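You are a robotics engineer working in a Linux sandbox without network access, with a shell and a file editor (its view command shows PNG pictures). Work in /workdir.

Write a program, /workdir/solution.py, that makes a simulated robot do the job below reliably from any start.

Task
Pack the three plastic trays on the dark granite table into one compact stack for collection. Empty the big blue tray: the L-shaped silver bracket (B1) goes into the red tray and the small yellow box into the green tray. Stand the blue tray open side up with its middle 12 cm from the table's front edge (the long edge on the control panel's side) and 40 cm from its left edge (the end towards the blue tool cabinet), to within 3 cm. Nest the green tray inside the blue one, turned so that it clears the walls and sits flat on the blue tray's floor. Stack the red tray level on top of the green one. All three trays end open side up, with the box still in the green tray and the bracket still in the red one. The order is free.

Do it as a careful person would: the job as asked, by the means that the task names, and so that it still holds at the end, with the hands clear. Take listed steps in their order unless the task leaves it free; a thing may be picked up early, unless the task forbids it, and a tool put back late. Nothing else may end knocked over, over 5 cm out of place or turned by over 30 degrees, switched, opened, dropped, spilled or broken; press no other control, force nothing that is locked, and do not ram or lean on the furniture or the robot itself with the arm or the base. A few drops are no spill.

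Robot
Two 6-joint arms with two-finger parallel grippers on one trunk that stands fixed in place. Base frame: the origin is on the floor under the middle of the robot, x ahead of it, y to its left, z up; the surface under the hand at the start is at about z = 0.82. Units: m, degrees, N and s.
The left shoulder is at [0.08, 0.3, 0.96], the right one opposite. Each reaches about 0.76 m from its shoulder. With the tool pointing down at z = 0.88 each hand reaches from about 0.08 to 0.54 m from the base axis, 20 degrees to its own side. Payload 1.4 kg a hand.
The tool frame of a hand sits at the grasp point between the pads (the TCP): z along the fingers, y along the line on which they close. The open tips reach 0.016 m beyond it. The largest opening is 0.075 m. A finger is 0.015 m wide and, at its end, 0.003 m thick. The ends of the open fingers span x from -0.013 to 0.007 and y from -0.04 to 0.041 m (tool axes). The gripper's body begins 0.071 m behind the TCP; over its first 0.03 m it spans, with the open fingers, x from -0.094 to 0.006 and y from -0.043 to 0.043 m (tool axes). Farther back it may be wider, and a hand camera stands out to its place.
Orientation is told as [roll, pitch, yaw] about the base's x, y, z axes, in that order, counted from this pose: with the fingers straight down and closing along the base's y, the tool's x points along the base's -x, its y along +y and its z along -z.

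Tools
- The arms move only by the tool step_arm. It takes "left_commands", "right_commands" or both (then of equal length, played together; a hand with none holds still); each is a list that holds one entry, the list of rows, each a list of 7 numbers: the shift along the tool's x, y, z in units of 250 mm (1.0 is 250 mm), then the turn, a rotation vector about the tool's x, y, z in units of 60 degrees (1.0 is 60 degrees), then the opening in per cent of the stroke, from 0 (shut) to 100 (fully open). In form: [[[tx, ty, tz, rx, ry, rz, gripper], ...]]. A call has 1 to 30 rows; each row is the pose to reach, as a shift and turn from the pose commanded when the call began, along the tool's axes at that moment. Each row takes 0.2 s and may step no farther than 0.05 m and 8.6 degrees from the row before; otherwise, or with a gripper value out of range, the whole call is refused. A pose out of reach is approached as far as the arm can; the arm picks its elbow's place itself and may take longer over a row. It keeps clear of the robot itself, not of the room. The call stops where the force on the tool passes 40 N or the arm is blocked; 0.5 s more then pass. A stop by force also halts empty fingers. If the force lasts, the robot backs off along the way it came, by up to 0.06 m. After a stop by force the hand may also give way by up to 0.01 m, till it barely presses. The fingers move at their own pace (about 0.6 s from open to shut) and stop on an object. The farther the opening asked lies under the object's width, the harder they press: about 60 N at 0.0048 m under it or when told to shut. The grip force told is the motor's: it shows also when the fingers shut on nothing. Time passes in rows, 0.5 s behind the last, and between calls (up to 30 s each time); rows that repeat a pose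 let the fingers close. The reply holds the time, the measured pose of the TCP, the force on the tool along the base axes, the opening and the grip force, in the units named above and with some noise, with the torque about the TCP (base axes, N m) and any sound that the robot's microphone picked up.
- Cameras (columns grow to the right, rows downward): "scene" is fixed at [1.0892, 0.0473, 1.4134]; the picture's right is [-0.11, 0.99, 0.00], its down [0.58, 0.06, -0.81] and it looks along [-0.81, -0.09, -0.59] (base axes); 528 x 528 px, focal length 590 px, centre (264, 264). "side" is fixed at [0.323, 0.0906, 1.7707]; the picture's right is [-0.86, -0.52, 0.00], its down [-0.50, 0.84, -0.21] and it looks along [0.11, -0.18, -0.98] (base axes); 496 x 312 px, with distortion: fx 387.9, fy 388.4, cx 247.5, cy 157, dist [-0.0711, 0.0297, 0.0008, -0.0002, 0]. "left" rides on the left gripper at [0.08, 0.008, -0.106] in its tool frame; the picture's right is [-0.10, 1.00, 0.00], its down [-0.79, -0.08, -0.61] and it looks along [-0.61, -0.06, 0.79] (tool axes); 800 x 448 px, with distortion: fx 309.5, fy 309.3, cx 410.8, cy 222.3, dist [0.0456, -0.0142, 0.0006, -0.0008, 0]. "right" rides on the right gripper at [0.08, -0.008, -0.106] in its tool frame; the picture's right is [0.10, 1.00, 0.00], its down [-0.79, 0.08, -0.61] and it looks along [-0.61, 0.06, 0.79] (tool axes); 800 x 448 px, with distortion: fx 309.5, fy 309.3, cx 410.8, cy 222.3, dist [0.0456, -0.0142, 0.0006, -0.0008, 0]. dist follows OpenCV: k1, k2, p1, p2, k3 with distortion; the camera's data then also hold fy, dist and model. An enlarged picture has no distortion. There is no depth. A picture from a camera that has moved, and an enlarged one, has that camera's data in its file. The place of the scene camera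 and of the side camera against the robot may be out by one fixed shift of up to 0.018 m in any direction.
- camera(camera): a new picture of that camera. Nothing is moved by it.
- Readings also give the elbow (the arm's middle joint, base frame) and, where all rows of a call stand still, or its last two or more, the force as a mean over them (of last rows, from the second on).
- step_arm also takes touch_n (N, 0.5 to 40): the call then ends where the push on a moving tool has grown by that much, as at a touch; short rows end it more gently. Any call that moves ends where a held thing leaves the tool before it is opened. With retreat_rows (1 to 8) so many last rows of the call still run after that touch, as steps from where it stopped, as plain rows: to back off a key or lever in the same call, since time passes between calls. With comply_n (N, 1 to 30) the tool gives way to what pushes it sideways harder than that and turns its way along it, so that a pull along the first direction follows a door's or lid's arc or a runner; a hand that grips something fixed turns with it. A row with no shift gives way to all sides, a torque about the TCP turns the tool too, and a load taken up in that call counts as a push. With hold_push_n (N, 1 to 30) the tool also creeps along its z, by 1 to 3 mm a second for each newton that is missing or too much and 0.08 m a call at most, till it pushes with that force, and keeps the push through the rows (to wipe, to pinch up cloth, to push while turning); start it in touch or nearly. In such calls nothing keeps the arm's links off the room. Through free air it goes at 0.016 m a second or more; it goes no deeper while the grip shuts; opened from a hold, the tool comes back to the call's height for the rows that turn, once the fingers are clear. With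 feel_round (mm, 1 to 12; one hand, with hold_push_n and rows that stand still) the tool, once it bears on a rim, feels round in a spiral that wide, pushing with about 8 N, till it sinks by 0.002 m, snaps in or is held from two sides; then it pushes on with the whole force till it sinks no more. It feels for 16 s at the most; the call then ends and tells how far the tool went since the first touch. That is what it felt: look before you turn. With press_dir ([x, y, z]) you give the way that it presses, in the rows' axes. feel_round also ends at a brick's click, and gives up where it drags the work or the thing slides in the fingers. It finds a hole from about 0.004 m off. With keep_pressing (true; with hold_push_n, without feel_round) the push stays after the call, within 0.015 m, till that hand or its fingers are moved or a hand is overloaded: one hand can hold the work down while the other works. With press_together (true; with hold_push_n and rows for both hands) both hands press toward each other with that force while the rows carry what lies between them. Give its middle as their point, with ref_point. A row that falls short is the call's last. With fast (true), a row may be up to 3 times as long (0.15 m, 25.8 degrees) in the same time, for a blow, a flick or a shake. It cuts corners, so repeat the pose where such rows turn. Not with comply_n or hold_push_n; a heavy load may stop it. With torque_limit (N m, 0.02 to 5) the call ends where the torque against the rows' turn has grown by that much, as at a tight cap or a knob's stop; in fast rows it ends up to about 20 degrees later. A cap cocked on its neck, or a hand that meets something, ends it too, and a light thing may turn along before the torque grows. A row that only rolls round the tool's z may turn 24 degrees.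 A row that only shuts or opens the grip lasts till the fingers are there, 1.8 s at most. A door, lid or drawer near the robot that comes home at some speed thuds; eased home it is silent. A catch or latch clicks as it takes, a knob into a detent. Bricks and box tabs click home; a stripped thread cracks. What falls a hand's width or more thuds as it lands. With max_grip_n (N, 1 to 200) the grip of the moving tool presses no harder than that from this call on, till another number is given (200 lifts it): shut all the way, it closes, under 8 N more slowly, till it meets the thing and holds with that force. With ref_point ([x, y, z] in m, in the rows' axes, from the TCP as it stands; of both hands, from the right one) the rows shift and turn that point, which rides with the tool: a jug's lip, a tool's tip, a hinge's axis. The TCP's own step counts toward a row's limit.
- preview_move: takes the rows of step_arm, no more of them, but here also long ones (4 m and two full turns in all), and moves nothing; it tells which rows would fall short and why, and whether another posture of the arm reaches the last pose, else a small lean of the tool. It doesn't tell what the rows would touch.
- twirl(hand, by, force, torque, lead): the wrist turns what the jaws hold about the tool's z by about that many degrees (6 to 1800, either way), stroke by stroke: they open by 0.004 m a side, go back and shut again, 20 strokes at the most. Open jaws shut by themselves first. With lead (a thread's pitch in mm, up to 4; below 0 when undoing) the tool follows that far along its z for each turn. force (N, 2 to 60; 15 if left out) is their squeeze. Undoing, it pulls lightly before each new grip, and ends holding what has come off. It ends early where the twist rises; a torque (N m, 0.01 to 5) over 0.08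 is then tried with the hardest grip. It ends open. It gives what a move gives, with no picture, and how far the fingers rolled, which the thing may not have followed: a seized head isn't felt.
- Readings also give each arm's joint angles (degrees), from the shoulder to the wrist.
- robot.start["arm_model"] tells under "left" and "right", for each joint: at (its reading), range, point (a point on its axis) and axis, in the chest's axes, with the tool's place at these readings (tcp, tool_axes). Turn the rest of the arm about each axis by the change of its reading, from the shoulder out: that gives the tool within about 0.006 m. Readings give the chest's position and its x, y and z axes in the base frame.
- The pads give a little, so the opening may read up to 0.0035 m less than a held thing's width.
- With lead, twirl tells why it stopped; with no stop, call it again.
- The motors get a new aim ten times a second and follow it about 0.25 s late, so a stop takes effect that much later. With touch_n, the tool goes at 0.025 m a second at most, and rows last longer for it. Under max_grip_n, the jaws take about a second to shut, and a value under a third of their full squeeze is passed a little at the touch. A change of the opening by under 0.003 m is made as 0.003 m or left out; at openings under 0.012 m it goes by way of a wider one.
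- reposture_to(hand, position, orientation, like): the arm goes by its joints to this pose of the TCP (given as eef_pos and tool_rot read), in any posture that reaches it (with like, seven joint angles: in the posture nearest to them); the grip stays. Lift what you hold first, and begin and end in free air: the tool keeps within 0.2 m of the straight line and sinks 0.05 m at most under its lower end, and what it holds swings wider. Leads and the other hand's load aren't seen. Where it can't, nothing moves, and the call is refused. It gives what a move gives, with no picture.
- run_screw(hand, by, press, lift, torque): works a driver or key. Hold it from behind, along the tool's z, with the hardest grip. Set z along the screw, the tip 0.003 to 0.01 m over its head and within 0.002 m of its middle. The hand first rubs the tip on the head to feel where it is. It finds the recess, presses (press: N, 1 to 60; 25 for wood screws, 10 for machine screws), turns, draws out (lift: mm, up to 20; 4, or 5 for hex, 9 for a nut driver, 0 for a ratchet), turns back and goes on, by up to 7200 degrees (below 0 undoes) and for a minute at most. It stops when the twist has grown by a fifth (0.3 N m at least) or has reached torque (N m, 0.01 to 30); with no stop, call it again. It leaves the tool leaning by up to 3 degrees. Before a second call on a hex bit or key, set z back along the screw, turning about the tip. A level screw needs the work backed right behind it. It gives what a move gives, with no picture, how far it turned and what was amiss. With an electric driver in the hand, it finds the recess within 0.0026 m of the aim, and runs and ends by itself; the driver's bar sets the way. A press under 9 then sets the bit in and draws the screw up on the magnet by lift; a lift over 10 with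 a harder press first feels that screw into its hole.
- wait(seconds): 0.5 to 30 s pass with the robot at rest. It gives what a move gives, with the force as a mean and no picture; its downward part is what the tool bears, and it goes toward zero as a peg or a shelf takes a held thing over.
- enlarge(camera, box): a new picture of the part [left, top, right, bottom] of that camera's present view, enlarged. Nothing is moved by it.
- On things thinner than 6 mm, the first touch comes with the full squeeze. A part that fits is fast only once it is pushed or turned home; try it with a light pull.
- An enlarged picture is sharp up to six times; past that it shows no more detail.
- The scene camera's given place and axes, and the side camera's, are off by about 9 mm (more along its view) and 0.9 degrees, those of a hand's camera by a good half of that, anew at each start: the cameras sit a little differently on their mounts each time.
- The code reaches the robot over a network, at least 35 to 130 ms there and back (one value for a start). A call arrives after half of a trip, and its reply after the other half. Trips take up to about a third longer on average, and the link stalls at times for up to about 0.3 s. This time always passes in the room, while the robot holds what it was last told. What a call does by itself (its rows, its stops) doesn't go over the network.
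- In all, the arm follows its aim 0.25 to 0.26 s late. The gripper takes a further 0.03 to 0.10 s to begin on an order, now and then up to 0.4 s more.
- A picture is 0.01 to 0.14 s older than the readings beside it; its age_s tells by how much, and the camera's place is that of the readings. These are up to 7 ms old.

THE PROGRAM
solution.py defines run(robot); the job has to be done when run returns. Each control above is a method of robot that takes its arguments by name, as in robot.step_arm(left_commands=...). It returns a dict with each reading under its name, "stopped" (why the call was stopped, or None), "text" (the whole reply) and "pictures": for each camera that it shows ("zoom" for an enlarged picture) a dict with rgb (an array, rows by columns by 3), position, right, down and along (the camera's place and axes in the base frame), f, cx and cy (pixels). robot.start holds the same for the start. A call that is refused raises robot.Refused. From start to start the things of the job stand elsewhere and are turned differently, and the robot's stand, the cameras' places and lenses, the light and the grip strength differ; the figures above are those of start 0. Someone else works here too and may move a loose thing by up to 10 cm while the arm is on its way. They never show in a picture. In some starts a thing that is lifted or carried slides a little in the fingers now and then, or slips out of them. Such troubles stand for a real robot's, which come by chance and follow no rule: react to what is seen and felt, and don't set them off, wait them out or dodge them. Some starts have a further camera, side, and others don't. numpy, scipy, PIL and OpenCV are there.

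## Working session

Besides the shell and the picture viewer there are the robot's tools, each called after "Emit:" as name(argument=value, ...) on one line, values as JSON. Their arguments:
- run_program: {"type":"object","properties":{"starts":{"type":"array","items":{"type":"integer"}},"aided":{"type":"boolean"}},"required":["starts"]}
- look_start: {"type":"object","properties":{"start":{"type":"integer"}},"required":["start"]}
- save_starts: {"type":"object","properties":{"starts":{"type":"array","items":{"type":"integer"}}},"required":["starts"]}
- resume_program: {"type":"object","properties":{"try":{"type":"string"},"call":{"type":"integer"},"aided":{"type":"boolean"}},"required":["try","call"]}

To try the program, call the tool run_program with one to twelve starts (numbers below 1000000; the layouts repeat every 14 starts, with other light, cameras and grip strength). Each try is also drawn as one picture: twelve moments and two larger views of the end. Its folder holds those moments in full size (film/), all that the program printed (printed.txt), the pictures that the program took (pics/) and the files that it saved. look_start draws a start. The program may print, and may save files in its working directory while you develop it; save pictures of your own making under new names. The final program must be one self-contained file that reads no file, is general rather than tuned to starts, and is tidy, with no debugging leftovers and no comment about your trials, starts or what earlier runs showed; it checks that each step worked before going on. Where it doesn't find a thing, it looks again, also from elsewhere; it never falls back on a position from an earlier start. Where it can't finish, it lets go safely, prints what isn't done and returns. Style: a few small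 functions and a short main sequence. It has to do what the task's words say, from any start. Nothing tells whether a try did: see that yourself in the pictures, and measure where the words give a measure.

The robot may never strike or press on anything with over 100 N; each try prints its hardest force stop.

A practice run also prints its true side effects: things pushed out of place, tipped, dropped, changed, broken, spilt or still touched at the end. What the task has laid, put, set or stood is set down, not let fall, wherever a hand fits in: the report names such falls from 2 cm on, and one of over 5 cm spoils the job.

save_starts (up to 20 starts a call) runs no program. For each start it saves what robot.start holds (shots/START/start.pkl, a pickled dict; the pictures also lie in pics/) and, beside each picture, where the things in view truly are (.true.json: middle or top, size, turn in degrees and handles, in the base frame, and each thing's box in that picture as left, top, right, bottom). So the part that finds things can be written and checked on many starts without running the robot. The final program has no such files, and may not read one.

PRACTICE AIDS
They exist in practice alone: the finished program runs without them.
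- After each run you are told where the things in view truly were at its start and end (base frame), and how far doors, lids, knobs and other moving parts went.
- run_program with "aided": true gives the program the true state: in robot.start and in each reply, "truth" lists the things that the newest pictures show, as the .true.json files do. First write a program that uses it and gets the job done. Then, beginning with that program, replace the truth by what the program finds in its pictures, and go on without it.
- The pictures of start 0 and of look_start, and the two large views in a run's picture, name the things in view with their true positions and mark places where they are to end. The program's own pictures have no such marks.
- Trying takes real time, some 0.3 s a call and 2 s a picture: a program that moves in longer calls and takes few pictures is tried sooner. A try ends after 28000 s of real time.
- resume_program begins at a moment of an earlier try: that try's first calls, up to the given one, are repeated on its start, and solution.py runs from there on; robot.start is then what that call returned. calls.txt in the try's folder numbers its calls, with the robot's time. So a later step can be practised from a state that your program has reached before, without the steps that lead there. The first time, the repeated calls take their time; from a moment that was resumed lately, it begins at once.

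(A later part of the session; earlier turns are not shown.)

```bash
cd /workdir && cat src/b_vision.py
```

```text
# ---------------------------------------------------------------- things

class Thing:
    """Something to be moved. holds lists (x, y, tool yaw, width, cost) of the ways to pinch it."""

    def __init__(self, name, colour, size, contour, holds, is_tray=False):
        self.name, self.colour, self.size, self.is_tray = name, colour, np.array(size), is_tray
        self.holds = holds
        ring = along(contour, 0.02, True)
        self.skin = np.vstack([at_height(ring, 0.001), at_height(ring, size[2] - 0.001)])
        ring = along(contour, 0.003, True)
        self.solid = at_height(np.vstack([ring, ring - WALL * np.sign(ring) if is_tray else filling(contour)]), size[2])
        self.pose = None       # None until it is found
        self.base = None       # the tray that it is in or on
        self.flat = False      # known to rest level on its base or on the table
        self.lost = True       # not seen where it should be
        self.face = 1          # -1 while it lies upside down

    @property
    def top(self):
        return transform(self.pose, self.skin)[:, 2].max()

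    def rides_on(self, other):
        return self.base is not None and (self.base is other or self.base.rides_on(other))

    def turn_over(self):
        self.face = -self.face
        self.skin, self.solid = self.skin * [1, -1, 1], self.solid * [1, -1, 1]
        self.holds = [(x, -y, *rest) for x, y, *rest in self.holds]

    def hides(self, eye, points):
        """Which of the points a wall or the floor of this tray hides from the eye."""
        eye = local(self.pose, eye)
        rays = local(self.pose, points) - eye + 1e-9

        def crossing(inset, bottom):
            half = self.size[:2] / 2 - inset
            low, high = (np.r_[-half, bottom] - eye) / rays, (np.r_[half, self.size[2]] - eye) / rays
            return np.minimum(low, high).max(1), np.maximum(low, high).min(1)
        (enters, leaves), (enters_hollow, leaves_hollow) = crossing(0, 0), crossing(WALL, FLOOR - 0.001)
        strikes = np.where((enters_hollow <= enters) & (enters_hollow < leaves_hollow), leaves_hollow, enters)
        return (0 < enters) & (enters < leaves) & (strikes < 1)


def make_tray(colour, length, width, height):
    x, y = (length - WALL) / 2, (width - WALL) / 2
    holds = []
    for side, share in itertools.product((1, -1), (0, 0.3, -0.3, 0.55, -0.55)):
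        cost = 10 * share ** 2
        holds += [(side * x, share * y, 90 * DEG, WALL, cost), (share * x, side * y, 0, WALL, cost)]
    return Thing(colour + " tray", colour, (length, width, height), rounded(length, width, 0.008), holds, True)


def make_box():
    holds = [(0, 0, 0, 0.022, 0), (0.015, 0, 0, 0.022, 2), (-0.015, 0, 0, 0.022, 2), (0, 0, 90 * DEG, 0.06, 5)]
    return Thing("yellow box", "yellow", (0.06, 0.022, 0.016), rounded(0.059, 0.021, 0.001), holds)


def make_bracket():
    holds = [(-0.012, 0.017, 90 * DEG, 0.022, 0), (0.017, -0.008, 0, 0.018, 0),
             (-0.012, 0.006, 0, 0.046, 2), (0.007, -0.008, 90 * DEG, 0.06, 5)]
    return Thing("bracket", None, (0.06, 0.046, 0.015), BRACKET_CONTOUR, holds)


def rounded(length, width, radius):
    angles = (np.arange(4)[:, None] * 90 + np.linspace(0, 90, 4)) * DEG
    middles = (np.array([length, width]) / 2 - radius) * np.array([[1, 1], [-1, 1], [-1, -1], [1, -1]])
    return (middles[:, None] + radius * np.stack([np.cos(angles), np.sin(angles)], -1)).reshape(-1, 2)


def filling(contour):
    """Points within the contour."""
    polygon = contour.astype(np.float32)
    return [point for point in grid(0.04, 0.004).reshape(-1, 2) if cv2.pointPolygonTest(polygon, point, False) > 0]


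def along(corners, spacing, closed=False):
    """Points on the line through the corners, at most spacing apart."""
    ends = np.roll(corners, -1, 0) if closed else corners[1:]
    return np.vstack([np.linspace(a, b, int(np.linalg.norm(b - a) / spacing) + 1, endpoint=False)
                      for a, b in zip(corners, ends)])


def grid(half, spacing):
    ticks = np.arange(-round(half / spacing), round(half / spacing) + 1) * spacing
    return np.stack(np.meshgrid(ticks, ticks), -1)


def at_height(points, z):
    return np.concatenate([points, np.full(points.shape[:-1] + (1,), z)], -1)


def overlap(thing, pose, other, margin):
    """Whether the thing, seen from above at this pose, comes within margin of the other."""
    a = transform(pose, thing.skin + margin * np.sign(thing.skin) * [1, 1, 0])
    hulls = [cv2.convexHull(np.float32(1000 * points[:, :2])) for points in (a, transform(other.pose, other.skin))]
    return cv2.intersectConvexConvex(*hulls)[0] > 0


# ---------------------------------------------------------------- pictures

class View:
    """An undistorted picture. The camera sits at mount on a carrier whose pose may be refined."""

    def __init__(self, picture, pose, mount=np.eye(4)):
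        self.pose, self.mount = pose, mount
        self.focal = np.array([picture["f"], picture.get("fy", picture["f"])])
        self.centre = np.array([picture["cx"], picture["cy"]])
        image = np.asarray(picture["rgb"], np.float32)
        self.open = np.ones(image.shape[:2], np.float32)
        if "dist" in picture:
            lens = np.vstack([np.c_[np.diag(self.focal), self.centre], [0, 0, 1]])
            image, self.open = (cv2.undistort(part, lens, np.asarray(picture["dist"], float))
                                for part in (image, self.open))
        self.open = cv2.erode(self.open, np.ones((3, 3)), borderValue=0)
        self.image = white_balanced(cv2.GaussianBlur(image, (0, 0), 0.8))
        r, g, b = cv2.split(self.image)
        light = self.image.max(2) + 40
        # Each map passes 1 where a pixel has that colour.
        self.colours = {"red": (r - np.maximum(g, b)) / light / 0.25,
                        "green": np.minimum(g - r, 3 * (g - 0.8 * b)) / light / 0.16,
                        "blue": np.minimum(b - r, 3 * (b - g)) / light / 0.25,
                        "yellow": (np.minimum(r, g) - b) / light / 0.18}

    @property
    def camera(self):
        return self.pose @ self.mount

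    def pixels(self, points):
        inside = local(self.camera, points)
        return inside[..., :2] / np.maximum(inside[..., 2:], 1e-3) * self.focal + self.centre

    def on_plane(self, pixels, z):
        """Where the pixels' rays meet the level plane at height z; far away if they never do."""
        rays = np.c_[(pixels - self.centre) / self.focal, np.ones(len(pixels))] @ self.camera[:3, :3].T
        eye = self.camera[:3, 3]
        return eye + rays * ((z - eye[2]) / np.minimum(rays[:, 2], -1e-3))[:, None]

    def cover(self, points):
        """Marks the convex hull of the points as blocking the view."""
        hull = cv2.convexHull(self.pixels(points).round().astype(np.int32))
        cv2.fillConvexPoly(self.open, hull, 0)
        cv2.polylines(self.open, [hull], True, 0, 7)

    def shows(self, points, trays):
        visible = sample(self.open, self.pixels(points)) > 0.99
        for tray in trays:
            visible &= ~tray.hides(self.camera[:3, 3], points)
        return visible


def white_balanced(image):
    some = image[::4, ::4].reshape(-1, 3)
    light = some.max(1)
    grey = some[(np.ptp(some, axis=1) < 0.25 * light) & (light > 50) & (light < 235)]
    return image / np.median(grey / grey.mean(1, keepdims=True), 0) if len(grey) else image


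def sample(image, pixels):
    """The image's values at the pixels; zero outside it."""
    flat = np.clip(pixels, -9, 9999).astype(np.float32).reshape(-1, 2)
    rows = np.resize(flat, (len(flat) // 256 + 1, 256, 2))
    values = cv2.remap(image, rows, None, cv2.INTER_LINEAR).reshape((-1,) + image.shape[2:])
    return values[:len(flat)].reshape(pixels.shape[:-1] + image.shape[2:])


def camera_pose(picture):
    return pose_at(picture["position"], np.c_[picture["right"], picture["down"], picture["along"]])


# ---------------------------------------------------------------- fitting outlines

Match = collections.namedtuple("Match", "score share pose")


def outline(view, thing, trays):
    """The visible points of the thing's silhouette, and its outward normals in the picture."""
    skin = transform(thing.pose, thing.skin)
    skin = skin[local(view.camera, skin)[:, 2] > 0.02]
    if len(skin) < 8:
        return np.zeros((0, 3)), np.zeros((0, 2))
    hull = cv2.convexHull(view.pixels(skin).astype(np.float32), returnPoints=False).ravel()
    points = along(skin[hull], thing.size[0] / 40, True)
    step = view.pixels(np.roll(points, -1, 0)) - view.pixels(points)
    normals = step[:, ::-1] * [1, -1] / (np.linalg.norm(step, axis=1, keepdims=True) + 1e-9)
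    points = (points + np.roll(points, -1, 0)) / 2
    keep = view.shows(points, [tray for tray in trays if tray is not thing])
    return points[keep], normals[keep]


def edges(view, thing, trays, reach):
    """The outline, and how many pixels out along each normal the thing's colour ends; NaN where it doesn't.

    Points where the colour ends only because another tray covers it are left out.
    """
    points, normals = outline(view, thing, trays)
    if not len(points):
        return points, normals, np.zeros(0)
    offsets = np.arange(-reach - 3, reach + 4)
    pixels = view.pixels(points)[:, None] + offsets[:, None] * normals[:, None]
    colour, free = sample(view.colours[thing.colour], pixels), sample(view.open, pixels) > 0.99
    ends = (colour[:, 3:-4] > 1) & (colour[:, 4:-3] <= 1) & free[:, 1:-6] & free[:, 6:-1]
    window = ends.shape[1] + 2 - ends[:, ::-1].argmax(1)[:, None] + np.arange(-2, 3)
    fall = np.take_along_axis(np.maximum(-np.diff(colour), 0), window, 1) ** 2 + 1e-9
    gaps = np.where(ends.any(1), (fall * (offsets[window] + 0.5)).sum(1) / fall.sum(1), np.nan)
    beyond = view.on_plane(view.pixels(points) + (np.nan_to_num(gaps)[:, None] + 3) * normals, points[:, 2])
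    keep = view.shows(beyond, [tray for tray in trays if tray is not thing])
    return points[keep], normals[keep], gaps[keep]


def slack(view, points):
    """By how many pixels an outline may miss at these points and still be right: a pixel and a millimetre."""
    return 1 + 0.001 * view.focal[0] / local(view.camera, points)[:, 2]


def agreement(view, thing, trays):
    """The share of the thing's visible outline that the picture bears out, and the count of such points."""
    points, _, gaps = edges(view, thing, trays, 4)
    count = np.sum(np.abs(gaps) < slack(view, points))
    return count / max(len(gaps), 1), count


def outline_equations(view, thing, trays, reach):
    """Weighted rows: the gap in pixels, and how a step of the thing or of the camera's carrier closes it."""
    points, normals, gaps = edges(view, thing, trays, reach)
    points, normals, gaps = (part[np.isfinite(gaps)] for part in (points, normals, gaps))
    inside = local(view.camera, points)
    slope = normals * view.focal / inside[:, 2:]
    slope = np.c_[slope, -(slope * inside[:, :2]).sum(1) / inside[:, 2]] @ view.camera[:3, :3].T
    by_thing, by_view = (np.c_[slope, np.cross(points - body.pose[:3, 3], slope)] for body in (thing, view))
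    scale = np.maximum(reach / 3, 0.8 * slack(view, points))
    weight = 1 / (1 + (gaps / scale) ** 2) / np.sqrt(scale) / 1.5
    rows = weight[:, None] * np.c_[gaps, by_thing, -by_view]
    # Blur makes all of an outline look a little wide or narrow, so what the gaps have in common counts less.
    total = weight @ weight + 1e-9
    rows -= (1 - (1 + total) ** -0.5) / total * np.outer(weight, weight @ rows)
    return rows[:, 0], rows[:, 1:7], rows[:, 7:]


def fit(sightings, priors, trays, reaches):
    """Moves the things and views in priors, {body: (pose, doubt)}, till the outlines match the pictures."""
    slot = {body: slice(6 * i, 6 * i + 6) for i, body in enumerate(priors)}
    for reach in reaches:
        rows = [np.diag(np.concatenate([1 / spread for _, spread in priors.values()]))]
        gaps = [difference(pose, body.pose) / spread for body, (pose, spread) in priors.items()]
        for view, thing in sightings:
            gap, by_thing, by_view = outline_equations(view, thing, trays, reach)
            rows.append(np.zeros((len(gap), 6 * len(priors))))
            gaps.append(gap)
            for body, block in ((thing, by_thing), (view, by_view)):
                if body in slot:
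                    rows[-1][:, slot[body]] = block
        step = np.linalg.lstsq(np.vstack(rows), np.concatenate(gaps), rcond=None)[0]
        for body in priors:
            body.pose = nudged(body.pose, step[slot[body]])


def follow(view, thing, trays, start, spread, reaches=WIDE_FIT, body=None):
    """Fits one body, by default the thing, from the pose start on and leaves it as it was. Returns a Match."""
    body = body or thing
    known, body.pose = body.pose, start
    fit([(view, thing)], {body: (start, spread)}, trays, reaches)
    share, count = agreement(view, thing, trays)
    pose, body.pose = body.pose, known
    return Match(share ** 3 * np.sqrt(count) if share > 0.6 and count > 25 else 0, share, pose)


def patches(view, thing, near, radius):
    """Places on the plane of the pose near, within radius of it, where the thing's colour shows."""
    mask = np.uint8((view.colours[thing.colour] > 1) & (view.open > 0.99))
    _, _, stats, middles = cv2.connectedComponentsWithStats(mask)
    areas, places = stats[1:, cv2.CC_STAT_AREA], view.on_plane(middles[1:], near[2, 3] + thing.size[2] / 2)
    close = (np.linalg.norm(places[:, :2] - near[:2, 3], axis=1) < radius) & (areas > 40)
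    return at_height(places[close][np.argsort(-areas[close])[:3], :2], near[2, 3])


def find_outline(view, thing, trays, near, radius, spread):
    """The best Match of the thing within radius of the pose near, turned any way."""
    starts = [level_pose(place, yaw_of(near) + yaw * DEG)
              for place in patches(view, thing, near, radius) for yaw in range(0, 180, 30)]
    matches = [follow(view, thing, trays, start, spread) for start in [near] + starts]
    best = max(matches, key=lambda match: match.score)
    crosswise = follow(view, thing, trays, best.pose @ level_pose([0, 0, 0], 90 * DEG), spread)
    best = max(best, crosswise, key=lambda match: match.score)
    if best.pose[:3, 0] @ near[:3, 0] < 0:
        return best._replace(pose=best.pose @ level_pose([0, 0, 0], np.pi))
    return best


# ---------------------------------------------------------------- the bracket, the fingers, the table

def bracket_pattern(face, yaw):
    """The bracket from above in millimetre pixels, bright with dark holes, and a mask round it."""
    def pixels(points):
        return np.int32(np.round((points * [1, face] @ turn([0, 0, yaw])[:2, :2].T * 1000 + 46) * 16))
    top = cv2.fillPoly(np.zeros((93, 93), np.uint8), [pixels(BRACKET_CONTOUR)], 255, cv2.LINE_AA, 4)
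    mask = np.float32(cv2.dilate(np.uint8(top > 127), cv2.getStructuringElement(cv2.MORPH_ELLIPSE, (11, 11))))
    for x, y, radius in BRACKET_HOLES:
        cv2.circle(top, pixels(np.array([x, y])), int(radius * 16000), 0, -1, cv2.LINE_AA, 4)
    return cv2.GaussianBlur(np.float32(top), (0, 0), 1.2) * mask / 255, mask


def match_bracket(view, trays, face, near, radius, yaws):
    """The best correlation of the bracket's pattern with the picture round the pose near, and its pose."""
    def total(image, kernel):
        return cv2.matchTemplate(image, kernel, cv2.TM_CCORR)
    points = transform(near, at_height(grid(radius + 0.046, 0.001), 0.015))
    seen = np.float32(view.shows(points.reshape(-1, 3), trays if radius < 0.02 else []).reshape(points.shape[:2]))
    white = seen * sample(view.image.min(2), view.pixels(points)) / 255
    best = 0, near
    for yaw in yaws:
        top, mask = bracket_pattern(face, yaw)
        count = total(seen, mask) + 1
        mean_white, mean_top = total(white, mask) / count, total(seen, top) / count
        spread_white = np.maximum(total(white ** 2, mask) / count - mean_white ** 2, 0.002)
        spread_top = np.maximum(total(seen, top ** 2) / count - mean_top ** 2, 0.05)
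        score = (total(white, top) / count - mean_white * mean_top) / np.sqrt(spread_white * spread_top)
        _, peak, _, place = cv2.minMaxLoc(score * np.minimum(count / mask.sum() / 0.75, 1))
        if peak > best[0]:
            best = peak, near @ level_pose(np.r_[np.array(place) / 1000 - radius, 0], yaw)
    return best


def find_bracket(view, bracket, trays, near, radius):
    """The bracket's pose as the picture shows it, within radius of near and by preference at near; or None."""
    fine, face = np.arange(-10, 11, 2) * DEG, bracket.face
    best, pose = match_bracket(view, trays, face, near, 0.012, fine)
    for side, least in ((face, 0), (-face, 0.8)):
        if radius and best < 0.8:
            _, rough = match_bracket(view, trays, side, near, radius, np.arange(0, 360, 12) * DEG)
            score, found = match_bracket(view, trays, side, rough, 0.012, fine)
            if score > max(best, least):
                best, pose, face = score, found, side
    if face != bracket.face:
        bracket.turn_over()
    return pose if best > 0.68 else None


def contents(view, tray, trays):
    """The area of the tray's opening that shows something other than its own colour; NaN if it is hidden."""
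    points = grid(0.1, 0.002).reshape(-1, 2)
    points = points[np.all(np.abs(points) < tray.size[:2] / 2 - 0.008, axis=1)]
    points = transform(tray.pose, at_height(points, tray.size[2]))
    seen = view.shows(points, [other for other in trays if other is not tray])
    foreign = seen & (sample(view.colours[tray.colour], view.pixels(points)) < 1)
    return foreign.sum() * 0.002 ** 2 if seen.mean() > 0.8 else np.nan


def both_fingers(points, gap):
    return [(points + [0, gap / 2, 0]) * [1, side, 1] for side in (1, -1)]


def true_mount(views, gap):
    """A hand camera's mount, shifted till the fingers' outline lies on the edges in its pictures."""
    view = views[0]
    line = along(np.vstack([FINGER_INNER[::-1], FINGER_OUTER]), 0.003)
    fingers = [local(view.mount, finger) for finger in both_fingers(line, gap)]
    steps = np.vstack([np.gradient(finger[:, :2] / finger[:, 2:], axis=0) for finger in fingers])
    normals = steps[:, ::-1] * [1, -1] / np.linalg.norm(steps, axis=1, keepdims=True)
    shift = np.zeros(3)
    for spacing, blur in ((0.0013, 1.3), (0.0002, 0.5)):
        shifts = shift + spacing * np.array(list(itertools.product(range(-10, 11), repeat=3))) * [1, 1, 2]
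        points = np.vstack(fingers) - shifts[:, None]
        pixels = points[..., :2] / points[..., 2:] * view.focal + view.centre
        score = 0
        for each in views:
            image = cv2.GaussianBlur(np.log(each.image.mean(2) + 20), (0, 0), blur)
            slope = sample(np.dstack(np.gradient(image)[::-1]), pixels)
            score += np.tanh(np.abs((slope * normals).sum(-1)) / 0.08).mean(1)
        shift = shifts[np.argmax(score)]
    return view.mount @ pose_at(shift)


def table_edge(view, trays, start, span, turns):
    """The first long straight edge met on the table's plane along the x axis of the pose start.

    Returns a pose on it, with x pointing off the table, or None. span is the stretch of y looked at.
    """
    image = np.log(view.image.mean(2) + 20)
    outward, sideways = np.arange(0, 0.45, 0.001), np.arange(*span, 0.003)
    plane = at_height(np.stack(np.meshgrid(outward, sideways), -1), 0)
    scores = []
    for yaw in turns:
        points = transform(start @ level_pose([0, 0, 0], yaw), plane)
        seen = view.shows(points.reshape(-1, 3), trays).reshape(points.shape[:2])
        seen = cv2.erode(np.uint8(seen), np.ones((3, 11)))
        slope = np.gradient(cv2.blur(sample(image, view.pixels(points)), (1, 7)), axis=1)
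        scores.append((seen * np.tanh(np.abs(slope) / 0.03) ** 2).sum(0) / np.maximum(seen.sum(0), 60))
    best = np.max(scores, 0)
    if best.max() < 0.45:
        return None
    first = np.argmax(best > max(0.45, 0.7 * best.max()))
    first += np.argmax(best[first:first + 8])
    return start @ level_pose([0, 0, 0], turns[np.argmax(scores, 0)[first]]) @ pose_at([outward[first], 0, 0])
```

```bash
cd /workdir && cat src/c_hand.py src/d_world.py
```

```text
# ---------------------------------------------------------------- the hands

def heading(tool):
    """The tool's yaw: zero with the fingers closing along the base's y."""
    return np.arctan2(-tool[0, 1], tool[1, 1])


def tool_pose(position, yaw, pitch):
    """Fingers down, turned by yaw and leaning forward by pitch."""
    return pose_at(position, turn([0, 0, yaw]) @ turn([0, -pitch, 0]) @ TOOL_DOWN)


def between(start, end, share, pivot):
    """A tool pose on the way: the pivot (tool frame) goes straight and the wrist never turns the long way."""
    yaws = heading(start), heading(end)
    leans = [turn([0, 0, -yaw]) @ pose[:3, :3] for yaw, pose in zip(yaws, (start, end))]
    lean = turn(share * Rotation.from_matrix(leans[1] @ leans[0].T).as_rotvec()) @ leans[0]
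    rotation = turn([0, 0, yaws[0] + share * (yaws[1] - yaws[0])]) @ lean
    middle = (1 - share) * transform(start, pivot) + share * transform(end, pivot)
    return pose_at(middle - rotation @ pivot, rotation)


def split(start, end):
    """The fewest poses that lead from start to end in steps that one row may take."""
    step = difference(end, start)
    count = int(max(np.linalg.norm(step[:3]) / 0.045, np.linalg.norm(step[3:]) / (7.5 * DEG))) + 1
    return [nudged(start, step * (i + 1) / count) for i in range(count)]


class Arm:
    """The kinematics of one arm, from the robot's own model."""

    def __init__(self, model, chest):
        turning = np.any(model["axis"], axis=1)
        self.rest = np.radians(model["at"])[turning]
        self.limits = (np.radians(model["range"])[turning] + [4 * DEG, -4 * DEG]).T
        self.axes, self.points = np.array(model["axis"])[turning], np.array(model["point"])[turning] + chest
        self.tool = pose_at(np.add(model["tcp"], chest), np.transpose(model["tool_axes"]))

    def forward(self, joints):
        """The tool's pose and its Jacobian."""
        link, axes, points = np.eye(4), [], []
        for axis, point, angle in zip(self.axes, self.points, joints - self.rest):
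            axes.append(link[:3, :3] @ axis)
            points.append(transform(link, point))
            rotation = turn(axis * angle)
            link = link @ pose_at(point - rotation @ point, rotation)
        tool = link @ self.tool
        return tool, np.c_[np.cross(axes, tool[:3, 3] - points), axes].T

    def solve(self, pose, joints):
        """The joint angles near the given ones that bring the tool to the pose, and what is left over."""
        weights, last = np.array([1, 1, 1, 0.2, 0.2, 0.2]), np.inf
        for _ in range(30):
            tool, jacobian = self.forward(joints)
            gap, jacobian = weights * difference(pose, tool), weights[:, None] * jacobian
            size = np.linalg.norm(gap)
            if size < 0.0001 or size > 0.97 * last:
                break
            step = jacobian.T @ np.linalg.solve(jacobian @ jacobian.T + 2e-4 * np.eye(6), gap)
            joints, last = np.clip(joints + step / max(1, 2 * np.abs(step).max()), *self.limits), size
        return joints, size

    def reaches(self, pose, spare):
        """Whether the tool gets to the pose, and spare farther out from the shoulder."""
        outward = (pose[:3, 3] - self.points[0]) * [1, 1, 0]
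        pose = pose_at(spare * outward / np.linalg.norm(outward)) @ pose
        ahead = np.cos(heading(pose) - np.arctan2(outward[1], outward[0])) > np.cos(125 * DEG)
        return ahead and self.solve(pose, self.rest)[1] < 0.001


class Hand:
    """One hand. Its true pose is its reading nudged by error, which each of its pictures renews."""

    def __init__(self, robot, side):
        self.robot, self.side, self.sign = robot, side, 1 if side == "left" else -1
        self.arm = Arm(robot.start["arm_model"][side], robot.start["chest position"])
        self.error = self.usual_error = np.zeros(6)
        self.joints, self.lead = self.arm.rest, np.zeros(6)
        self.opening, self.held, self.in_hand, self.last_view = STROKE, None, None, None
        self.read(robot.start)
        self.mount = self.told_mount = np.linalg.inv(self.reading) @ camera_pose(robot.start["pictures"][side])
        self.home = tool_pose([0.36, self.sign * 0.37, 1.03], -self.sign * 35 * DEG, 15 * DEG)

    def read(self, reply):
        rotation = Rotation.from_euler("xyz", reply[self.side + "_tool_rot"], degrees=True).as_matrix()
        self.reading = pose_at(reply[self.side + "_eef_pos"], rotation @ TOOL_DOWN)
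        self.gap = reply[self.side + "_finger_gap"]

    @property
    def pose(self):
        return nudged(self.reading, self.error)

    def reaches(self, pose, spare=0.0):
        return self.arm.reaches(nudged(pose, -self.error), spare)

    def play(self, poses, **options):
        """Runs rows given as poses in the frame of the commanded pose. Says whether they ran to their end."""
        percent = float(np.clip(100 * self.opening / STROKE, 0, 100))
        steps = [difference(pose, np.eye(4)) / np.repeat([0.25, 60 * DEG], 3) for pose in poses]
        reply = self.robot.step_arm(**{self.side + "_commands": [[[*step.tolist(), percent] for step in steps]]},
                                    **options)
        self.read(reply)
        if reply["stopped"]:
            self.lead = np.zeros(6)
        return not reply["stopped"]

    def move(self, target, stride=0.02):
        """Eases to the target at about stride a row. Says whether it went unhindered.

        Each joint is told to go a little farther the way it turns, to make up for its friction.
        """
        start = self.pose
        pivot = self.in_hand[:3, 3] if self.held else np.zeros(3)
        way = [between(start, target, share, pivot) for share in np.linspace(0, 1, 9)]
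        lengths = np.array([difference(b, a) for a, b in zip(way, way[1:])]).reshape(8, 2, 3)
        count = int(8 * (np.linalg.norm(lengths, axis=2) / [stride, min(4, 300 * stride) * DEG]).max()) + 2
        shares = np.linspace(0, 1, count + 1)[1:]
        self.joints = self.arm.solve(self.reading, self.joints)[0]
        commands = [self.arm.forward(self.joints + self.lead)[0]]
        for share in np.r_[shares ** 2 * (3 - 2 * shares), 1]:
            joints = self.arm.solve(nudged(between(start, target, share, pivot), -self.error), self.joints)[0]
            self.lead = np.clip(self.lead + 6 * (joints - self.joints), -JOINT_SLACK, JOINT_SLACK)
            self.joints = joints
            commands += split(commands[-1], self.arm.forward(joints + self.lead)[0])
        return all(self.play(np.linalg.inv(commands[first]) @ commands[first + 1:first + 31])
                   for first in range(0, len(commands) - 1, 30))

    def settle(self, target, within, stride=0.012):
        """Moves to the target and makes up for what the soft joints leave over."""
        for _ in range(3):
            if not self.move(target, stride):
                return False
            if np.linalg.norm(difference(target, self.pose)[:3]) < within:
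                break
        return True

    def grip(self, opening, force=200):
        self.opening = opening
        self.play([np.eye(4)] * 2, max_grip_n=force)

    def view(self, picture=None):
        """The hand camera's picture, with the parts that the gripper hides marked."""
        picture = picture or self.robot.camera(camera=self.side)["pictures"][self.side]
        self.reading = camera_pose(picture) @ np.linalg.inv(self.told_mount)
        view = View(picture, self.pose, self.mount)
        self.cover(view, PALM)
        self.last_view = view
        return view

    def cover(self, view, body):
        """Marks what the fingers and the gripper's body hide in the view."""
        tips, roots = np.vstack([FINGER_INNER[:4], FINGER_OUTER[:3]]), np.vstack([FINGER_INNER[2:], FINGER_OUTER[2:]])
        for part in both_fingers(tips, self.gap) + both_fingers(np.vstack([roots, FINGER_ROOT]), self.gap) + [body]:
            view.cover(transform(self.pose, part))

    def parts(self, opening):
        """Points on the fingers and under the camera, in the tool frame."""
        depths = np.linspace(-0.045, 0.016, 21)
        far, thick = (np.interp(depths, line[::-1, 2], line[::-1, axis])
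                      for line, axis in ((FINGER_INNER, 0), (FINGER_OUTER, 1)))
        finger = np.array([(x, y, z) for z, end, t in zip(depths, far, thick)
                           for x in np.arange(0.007, end - 0.002, -0.004) for y in (0, t)])
        camera = self.mount[:3, 3] + 0.018 * np.array(list(itertools.product((-1, 0, 1), repeat=3)))
        return np.vstack(both_fingers(finger, opening) + [camera])


# ---------------------------------------------------------------- what is where

WORKPLACE = level_pose([0.5, 0, TABLE_Z])


class World:
    """The five things, the blue tray's place and the cameras that keep track of them."""

    def __init__(self, robot):
        self.robot = robot
        self.hands = Hand(robot, "left"), Hand(robot, "right")
        self.blue = make_tray("blue", 0.19, 0.135, 0.028)
        self.green = make_tray("green", 0.125, 0.11, 0.035)
        self.red = make_tray("red", 0.125, 0.11, 0.035)
        self.box, self.bracket = make_box(), make_bracket()
        self.things = self.blue, self.green, self.red, self.box, self.bracket
        self.loads = (self.bracket, self.red), (self.box, self.green)
        self.place = None
        self.scene_pose = camera_pose(robot.start["pictures"]["scene"])

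    @property
    def known(self):
        return [thing for thing in self.things if thing.pose is not None]

    @property
    def trays(self):
        return [thing for thing in self.known if thing.is_tray]

    @property
    def missing(self):
        return [thing for thing in self.things if thing.lost]

    def shift(self, thing, pose):
        """Moves a thing and what rides on it."""
        for rider in self.known:
            if rider.rides_on(thing):
                rider.pose = pose @ np.linalg.inv(thing.pose) @ rider.pose
        thing.pose = pose

    def support(self, thing, pose):
        """The tray that would bear the thing at this pose (None for the table), and the height it gives."""
        options = [(None, TABLE_Z)]
        for tray in self.trays:
            over = np.all(np.abs(local(tray.pose, pose[:3, 3])[:2]) < tray.size[:2] / 2)
            z = tray.pose[2, 3] + (FLOOR if thing.size[0] < tray.size[0] else tray.size[2])
            if over and tray is not thing and not tray.rides_on(thing) and z < pose[2, 3] + 0.015:
                options.append((tray, z))
        return max(options, key=lambda option: option[1])

    def seat(self, thing):
        """Notes what a thing rests on, and levels its pose if it lies flat there."""
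        thing.base, z = self.support(thing, thing.pose)
        thing.flat = not thing.is_tray or (tilt_of(thing.pose) < 4 * DEG and abs(thing.pose[2, 3] - z) < 0.007)
        if thing.flat:
            self.shift(thing, level_pose([*thing.pose[:2, 3], z], yaw_of(thing.pose)))

    def buried(self, thing):
        """Whether the thing is in a tray and under another, so that too little of it shows to search for it."""
        return thing.base is not None and any(tray.base in (thing, thing.base) and tray is not thing
                                              for tray in self.trays)

    def in_sight(self, view, thing):
        return thing.pose is None or len(outline(view, thing, self.trays)[0]) > 40

    @property
    def loose(self):
        """The things that no hand carries."""
        held = [hand.held for hand in self.hands if hand.held]
        return [thing for thing in self.things if not any(thing is load or thing.rides_on(load) for load in held)]

    def search(self, view, thing, radius):
        """The thing's pose where the picture shows it within radius of where it was, or None."""
        near = thing.pose
        if near is None:
            near = WORKPLACE if thing.is_tray else raised(self.blue.pose, FLOOR)
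            radius = 0.55 if thing.is_tray else radius
        if thing is self.bracket:
            return find_bracket(view, thing, self.trays, near, radius)
        kept = follow(view, thing, self.trays, near, doubt(2, 0.5, 0.3, 2), CLOSE_FIT)
        if kept.score and (kept.share > 0.8 or not radius or not thing.lost):
            return kept.pose
        if not radius:
            moved = follow(view, thing, self.trays, near, doubt(8, 0.5, 0.3, 8))
            return moved.pose if moved.score and off_by(moved.pose, near) < 0.02 else None
        level = level_pose([*near[:2, 3], self.support(thing, near)[1]], yaw_of(near))
        lying = find_outline(view, thing, self.trays, level, radius, doubt(30, 1, 0.5, 30))
        matches = [kept._replace(score=1.3 * kept.score), lying._replace(score=1.15 * lying.score)]
        if thing.is_tray and lying.share < 0.85:
            matches.append(find_outline(view, thing, self.trays, near, radius, doubt(30, 10, 10, 30)))
        best = max(matches, key=lambda match: match.score)
        return best.pose if best.score > 3 or (best.score and best is matches[0]) else None

    def locate(self, view, thing, radius):
        """Brings the thing's pose up to date from the picture. Says whether it was found."""
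        for _ in range(2):
            pose = self.search(view, thing, radius)
            if pose is None:
                return False
            self.shift(thing, pose)
            self.seat(thing)
            thing.lost = False
            if abs(thing.pose[2, 3] - pose[2, 3]) < 0.002:
                break
        return True

    def scan(self, view, things=None):
        """Searches a picture for the things, by default all that are loose. Returns those found."""
        return [thing for thing in things or self.loose
                if (thing.is_tray or self.blue.pose is not None) and not self.buried(thing)
                and self.in_sight(view, thing) and self.locate(view, thing, 0.16)]

    def stands(self, view, tray):
        """Whether the picture shows the tray about where it is thought to be."""
        match = follow(view, tray, self.trays, tray.pose, doubt(8, 4, 2, 3) if tray.flat else doubt(8, 8, 8, 8))
        return match.score > 0 and off_by(match.pose, tray.pose) < (0.016 if tray in self.loose else 0.035)

    def find_hand(self, hand, view):
        """The hand's rough pose, by the standing tray that its picture shows best."""
        trays, masked = [tray for tray in self.trays if tray in self.loose], copy.copy(view)
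        masked.open = view.open.copy()
        if hand.held:
            masked.cover(transform(hand.pose @ hand.in_hand, hand.held.skin))
        matches = [follow(masked, tray, trays, hand.pose, doubt(5, 5, 2.5, 2.5), body=masked)
                   for tray in trays if tray.flat and self.in_sight(masked, tray)]
        matches = [match for match in matches if np.linalg.norm(difference(match.pose, hand.reading)[:3]) < 0.03]
        return max(matches + [Match(4, 0, hand.pose)], key=lambda match: match.score).pose

    def look(self, hand, around=None):
        """Refines the hand's pose and those of the things by its picture. Returns the things seen.

        With a pose around, the scene camera's picture of that part counts too.
        """
        view, held = hand.view(), hand.held
        expected = nudged(hand.reading, 0.7 * hand.error + 0.3 * hand.usual_error)
        view.pose = self.find_hand(hand, view)
        if held:
            self.shift(held, view.pose @ hand.in_hand)
            if held.is_tray:
                self.shift(held, follow(view, held, self.trays, held.pose, doubt(5, 5, 5, 3)).pose)
        views = [view] if around is None else [view, self.scene_view(around)]
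        before = {tray: tray.pose for tray in self.trays
                  if any(self.in_sight(each, tray) and self.stands(each, tray) for each in views)}
        priors = {tray: (tray.pose, doubt(1, 0.3, 0.1, 0.5) if tray.flat else doubt(5, 5, 4, 4)) for tray in before}
        priors[view] = expected, doubt(4, 4, 2, 2)
        fit(list(itertools.product(views, before)), priors, self.trays, WIDE_FIT[2:])
        hand.error = difference(view.pose, hand.reading)
        fitted = {tray: tray.pose for tray in self.trays if tray in before}
        for tray in fitted:
            tray.pose = before[tray]
        for tray, pose in fitted.items():
            self.shift(tray, pose)
            if tray in self.loose:
                self.seat(tray)
        if held in fitted:
            hand.in_hand = np.linalg.inv(hand.pose) @ held.pose
        elif held:
            self.shift(held, hand.pose @ hand.in_hand)
        items = [thing for thing in self.loose if not thing.is_tray and thing.pose is not None]
        return list(fitted) + [item for item in items if self.in_sight(view, item) and self.locate(view, item, 0)]

    def scene_view(self, around=None):
        """The scene camera's picture, enlarged round a pose if one is given and in the picture."""
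        box = np.zeros((2, 2), int)
        if around is not None:
            whole = View(self.robot.start["pictures"]["scene"], self.scene_pose)
            corners = whole.pixels(around[:3, 3] + at_height(grid(0.16, 0.16), 0)).reshape(-1, 2)
            box = np.clip([corners.min(0), corners.max(0)], 0, whole.open.shape[::-1]).astype(int)
        if np.diff(box, axis=0).min() > 30:
            picture = self.robot.enlarge(camera="scene", box=box.ravel().tolist())["pictures"]["zoom"]
        else:
            picture = self.robot.camera(camera="scene")["pictures"]["scene"]
        view = View(picture, self.scene_pose)
        for hand in self.hands:
            hand.cover(view, BODY)
        return view


def rise_clear(world, hand):
    """Draws the hand straight up till it is over everything."""
    clear = max([thing.top for thing in world.known] + [TABLE_Z + 0.035]) + 0.04
    if hand.pose[2, 3] < clear - 0.012:
        hand.settle(with_height(hand.pose, clear), 0.012, 0.01)


def park(world, hand):
    rise_clear(world, hand)
    hand.opening = STROKE
    if np.linalg.norm(difference(hand.home, hand.pose)[:3]) > 0.03:
        hand.settle(hand.home, 0.03, 0.02)


def first_view(world, hand):
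    """Parks the hand, and learns from its fingers in two pictures where its camera really sits."""
    first = hand.view(world.robot.start["pictures"][hand.side])
    park(world, hand)
    view = hand.view()
    hand.mount = view.mount = true_mount([first, view], hand.gap)
    return view


def line_up(world, scene, views):
    """Finds the trays, and fits the poses of the scene camera and of the hands to them."""
    for view, tray in itertools.product([scene] + views, world.things[:3]):
        if tray.pose is None:
            match = find_outline(view, tray, world.trays, WORKPLACE, 0.55, doubt(30, 25, 3, 30))
            tray.pose = match.pose if match.score > 4 else None
    priors = {tray: (level_pose([*tray.pose[:2, 3], TABLE_Z], yaw_of(tray.pose)), doubt(50, 0.5, 0.2, 5))
              for tray in world.trays}
    priors.update({view: (view.pose, doubt(3, 3, 4, 4)) for view in views})
    priors[scene] = scene.pose, doubt(15, 20, 1.5, 1.5)
    fit([(scene, tray) for tray in world.trays], priors, world.trays, WIDE_FIT)
    fit(list(itertools.product([scene] + views, world.trays)), priors, world.trays, (60, 60) + WIDE_FIT + CLOSE_FIT)
    for hand, view in zip(world.hands, views):
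        hand.error = hand.usual_error = difference(view.pose, hand.reading)
    world.scene_pose = scene.pose


def agreed_edge(world, views, start, span, turns):
    """The table's edge that lies beyond the trays along the x axis of start, where two views agree on it; or None."""
    start = start @ pose_at([max(local(start, tray.pose[:3, 3])[0] for tray in world.trays), 0, 0])
    edges = [table_edge(view, world.trays, start, span, np.arange(-turns, turns + 0.1, 0.25) * DEG) for view in views]
    edges = [edge for edge in edges if edge is not None]
    group = max(([other for other in edges if apart(other, edge) < 0.012] for edge in edges), key=len, default=[])
    if len(group) > 1:
        return nudged(group[0], np.mean([difference(edge, group[0]) for edge in group], 0)) @ pose_at([BEVEL, 0, 0])


def find_place(world, views):
    """The blue tray's place, from the table's front edge and its left edge. The left hand looks till both are sure."""
    hand, middle = world.hands[0], level_pose([*world.blue.pose[:2, 3], TABLE_Z], np.pi)
    for x, y, yaw in ((0.38, 0.27, -10), (0.42, 0.20, 15), (0.34, 0.22, -50), (0.44, 0.30, -25)):
        hand.move(tool_pose([x, y, 1.02], yaw * DEG, 10 * DEG))
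        if world.look(hand):
            views.append(hand.last_view)
        front = agreed_edge(world, views, middle, (-0.4, 0.4), 8)
        if front is not None:
            facing = front @ level_pose([-FROM_FRONT, 0, 0], -np.pi / 2)
            left = agreed_edge(world, views, facing, (-0.3, 0.1), 2)
            if left is not None:
                park(world, hand)
                return facing @ pose_at([local(facing, left[:3, 3])[0] - FROM_LEFT, 0, 0])
    raise Unfinished("the table's edges were not found")


def sweep(world):
    """Searches with the hands' cameras for the things that are missing."""
    for hand in world.hands:
        for x, y, yaw in ((0.42, 0.25, 0), (0.46, 0.02, -20), (0.32, 0.08, -30)):
            if world.missing and hand.move(tool_pose([x, hand.sign * y, 1.0], hand.sign * yaw * DEG, 10 * DEG)):
                world.look(hand)
                world.scan(hand.last_view, world.missing)
        park(world, hand)


def overview(world):
    """Brings all poses up to date, with the hands parked.

    A thing that lies askew in its own tray has no outline to go by, but it shows against the tray's colour.
    """
    view = world.scene_view()
    world.scan(view)
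    for item, tray in world.loads:
        item.lost |= item.base is tray and contents(view, tray, world.trays) < LEAST_CONTENTS
    for thing in world.missing + [world.blue]:
        world.scan(world.scene_view(thing.pose))
    sweep(world)
    for item, tray in world.loads:
        free = not tray.lost and not any(other.base is tray for other in world.known if other is not item)
        if item.lost and free and contents(view, tray, world.trays) > LEAST_CONTENTS:
            item.pose, item.base, item.flat, item.lost = raised(tray.pose, FLOOR), tray, True, False
    if world.missing:
        raise Unfinished(f"the {world.missing[0].name} was not found")


def survey(world):
    """Finds the things and the blue tray's place."""
    views = [first_view(world, hand) for hand in world.hands]
    scene = world.scene_view()
    line_up(world, scene, views)
    overview(world)
    world.place = find_place(world, [scene] + views)
```

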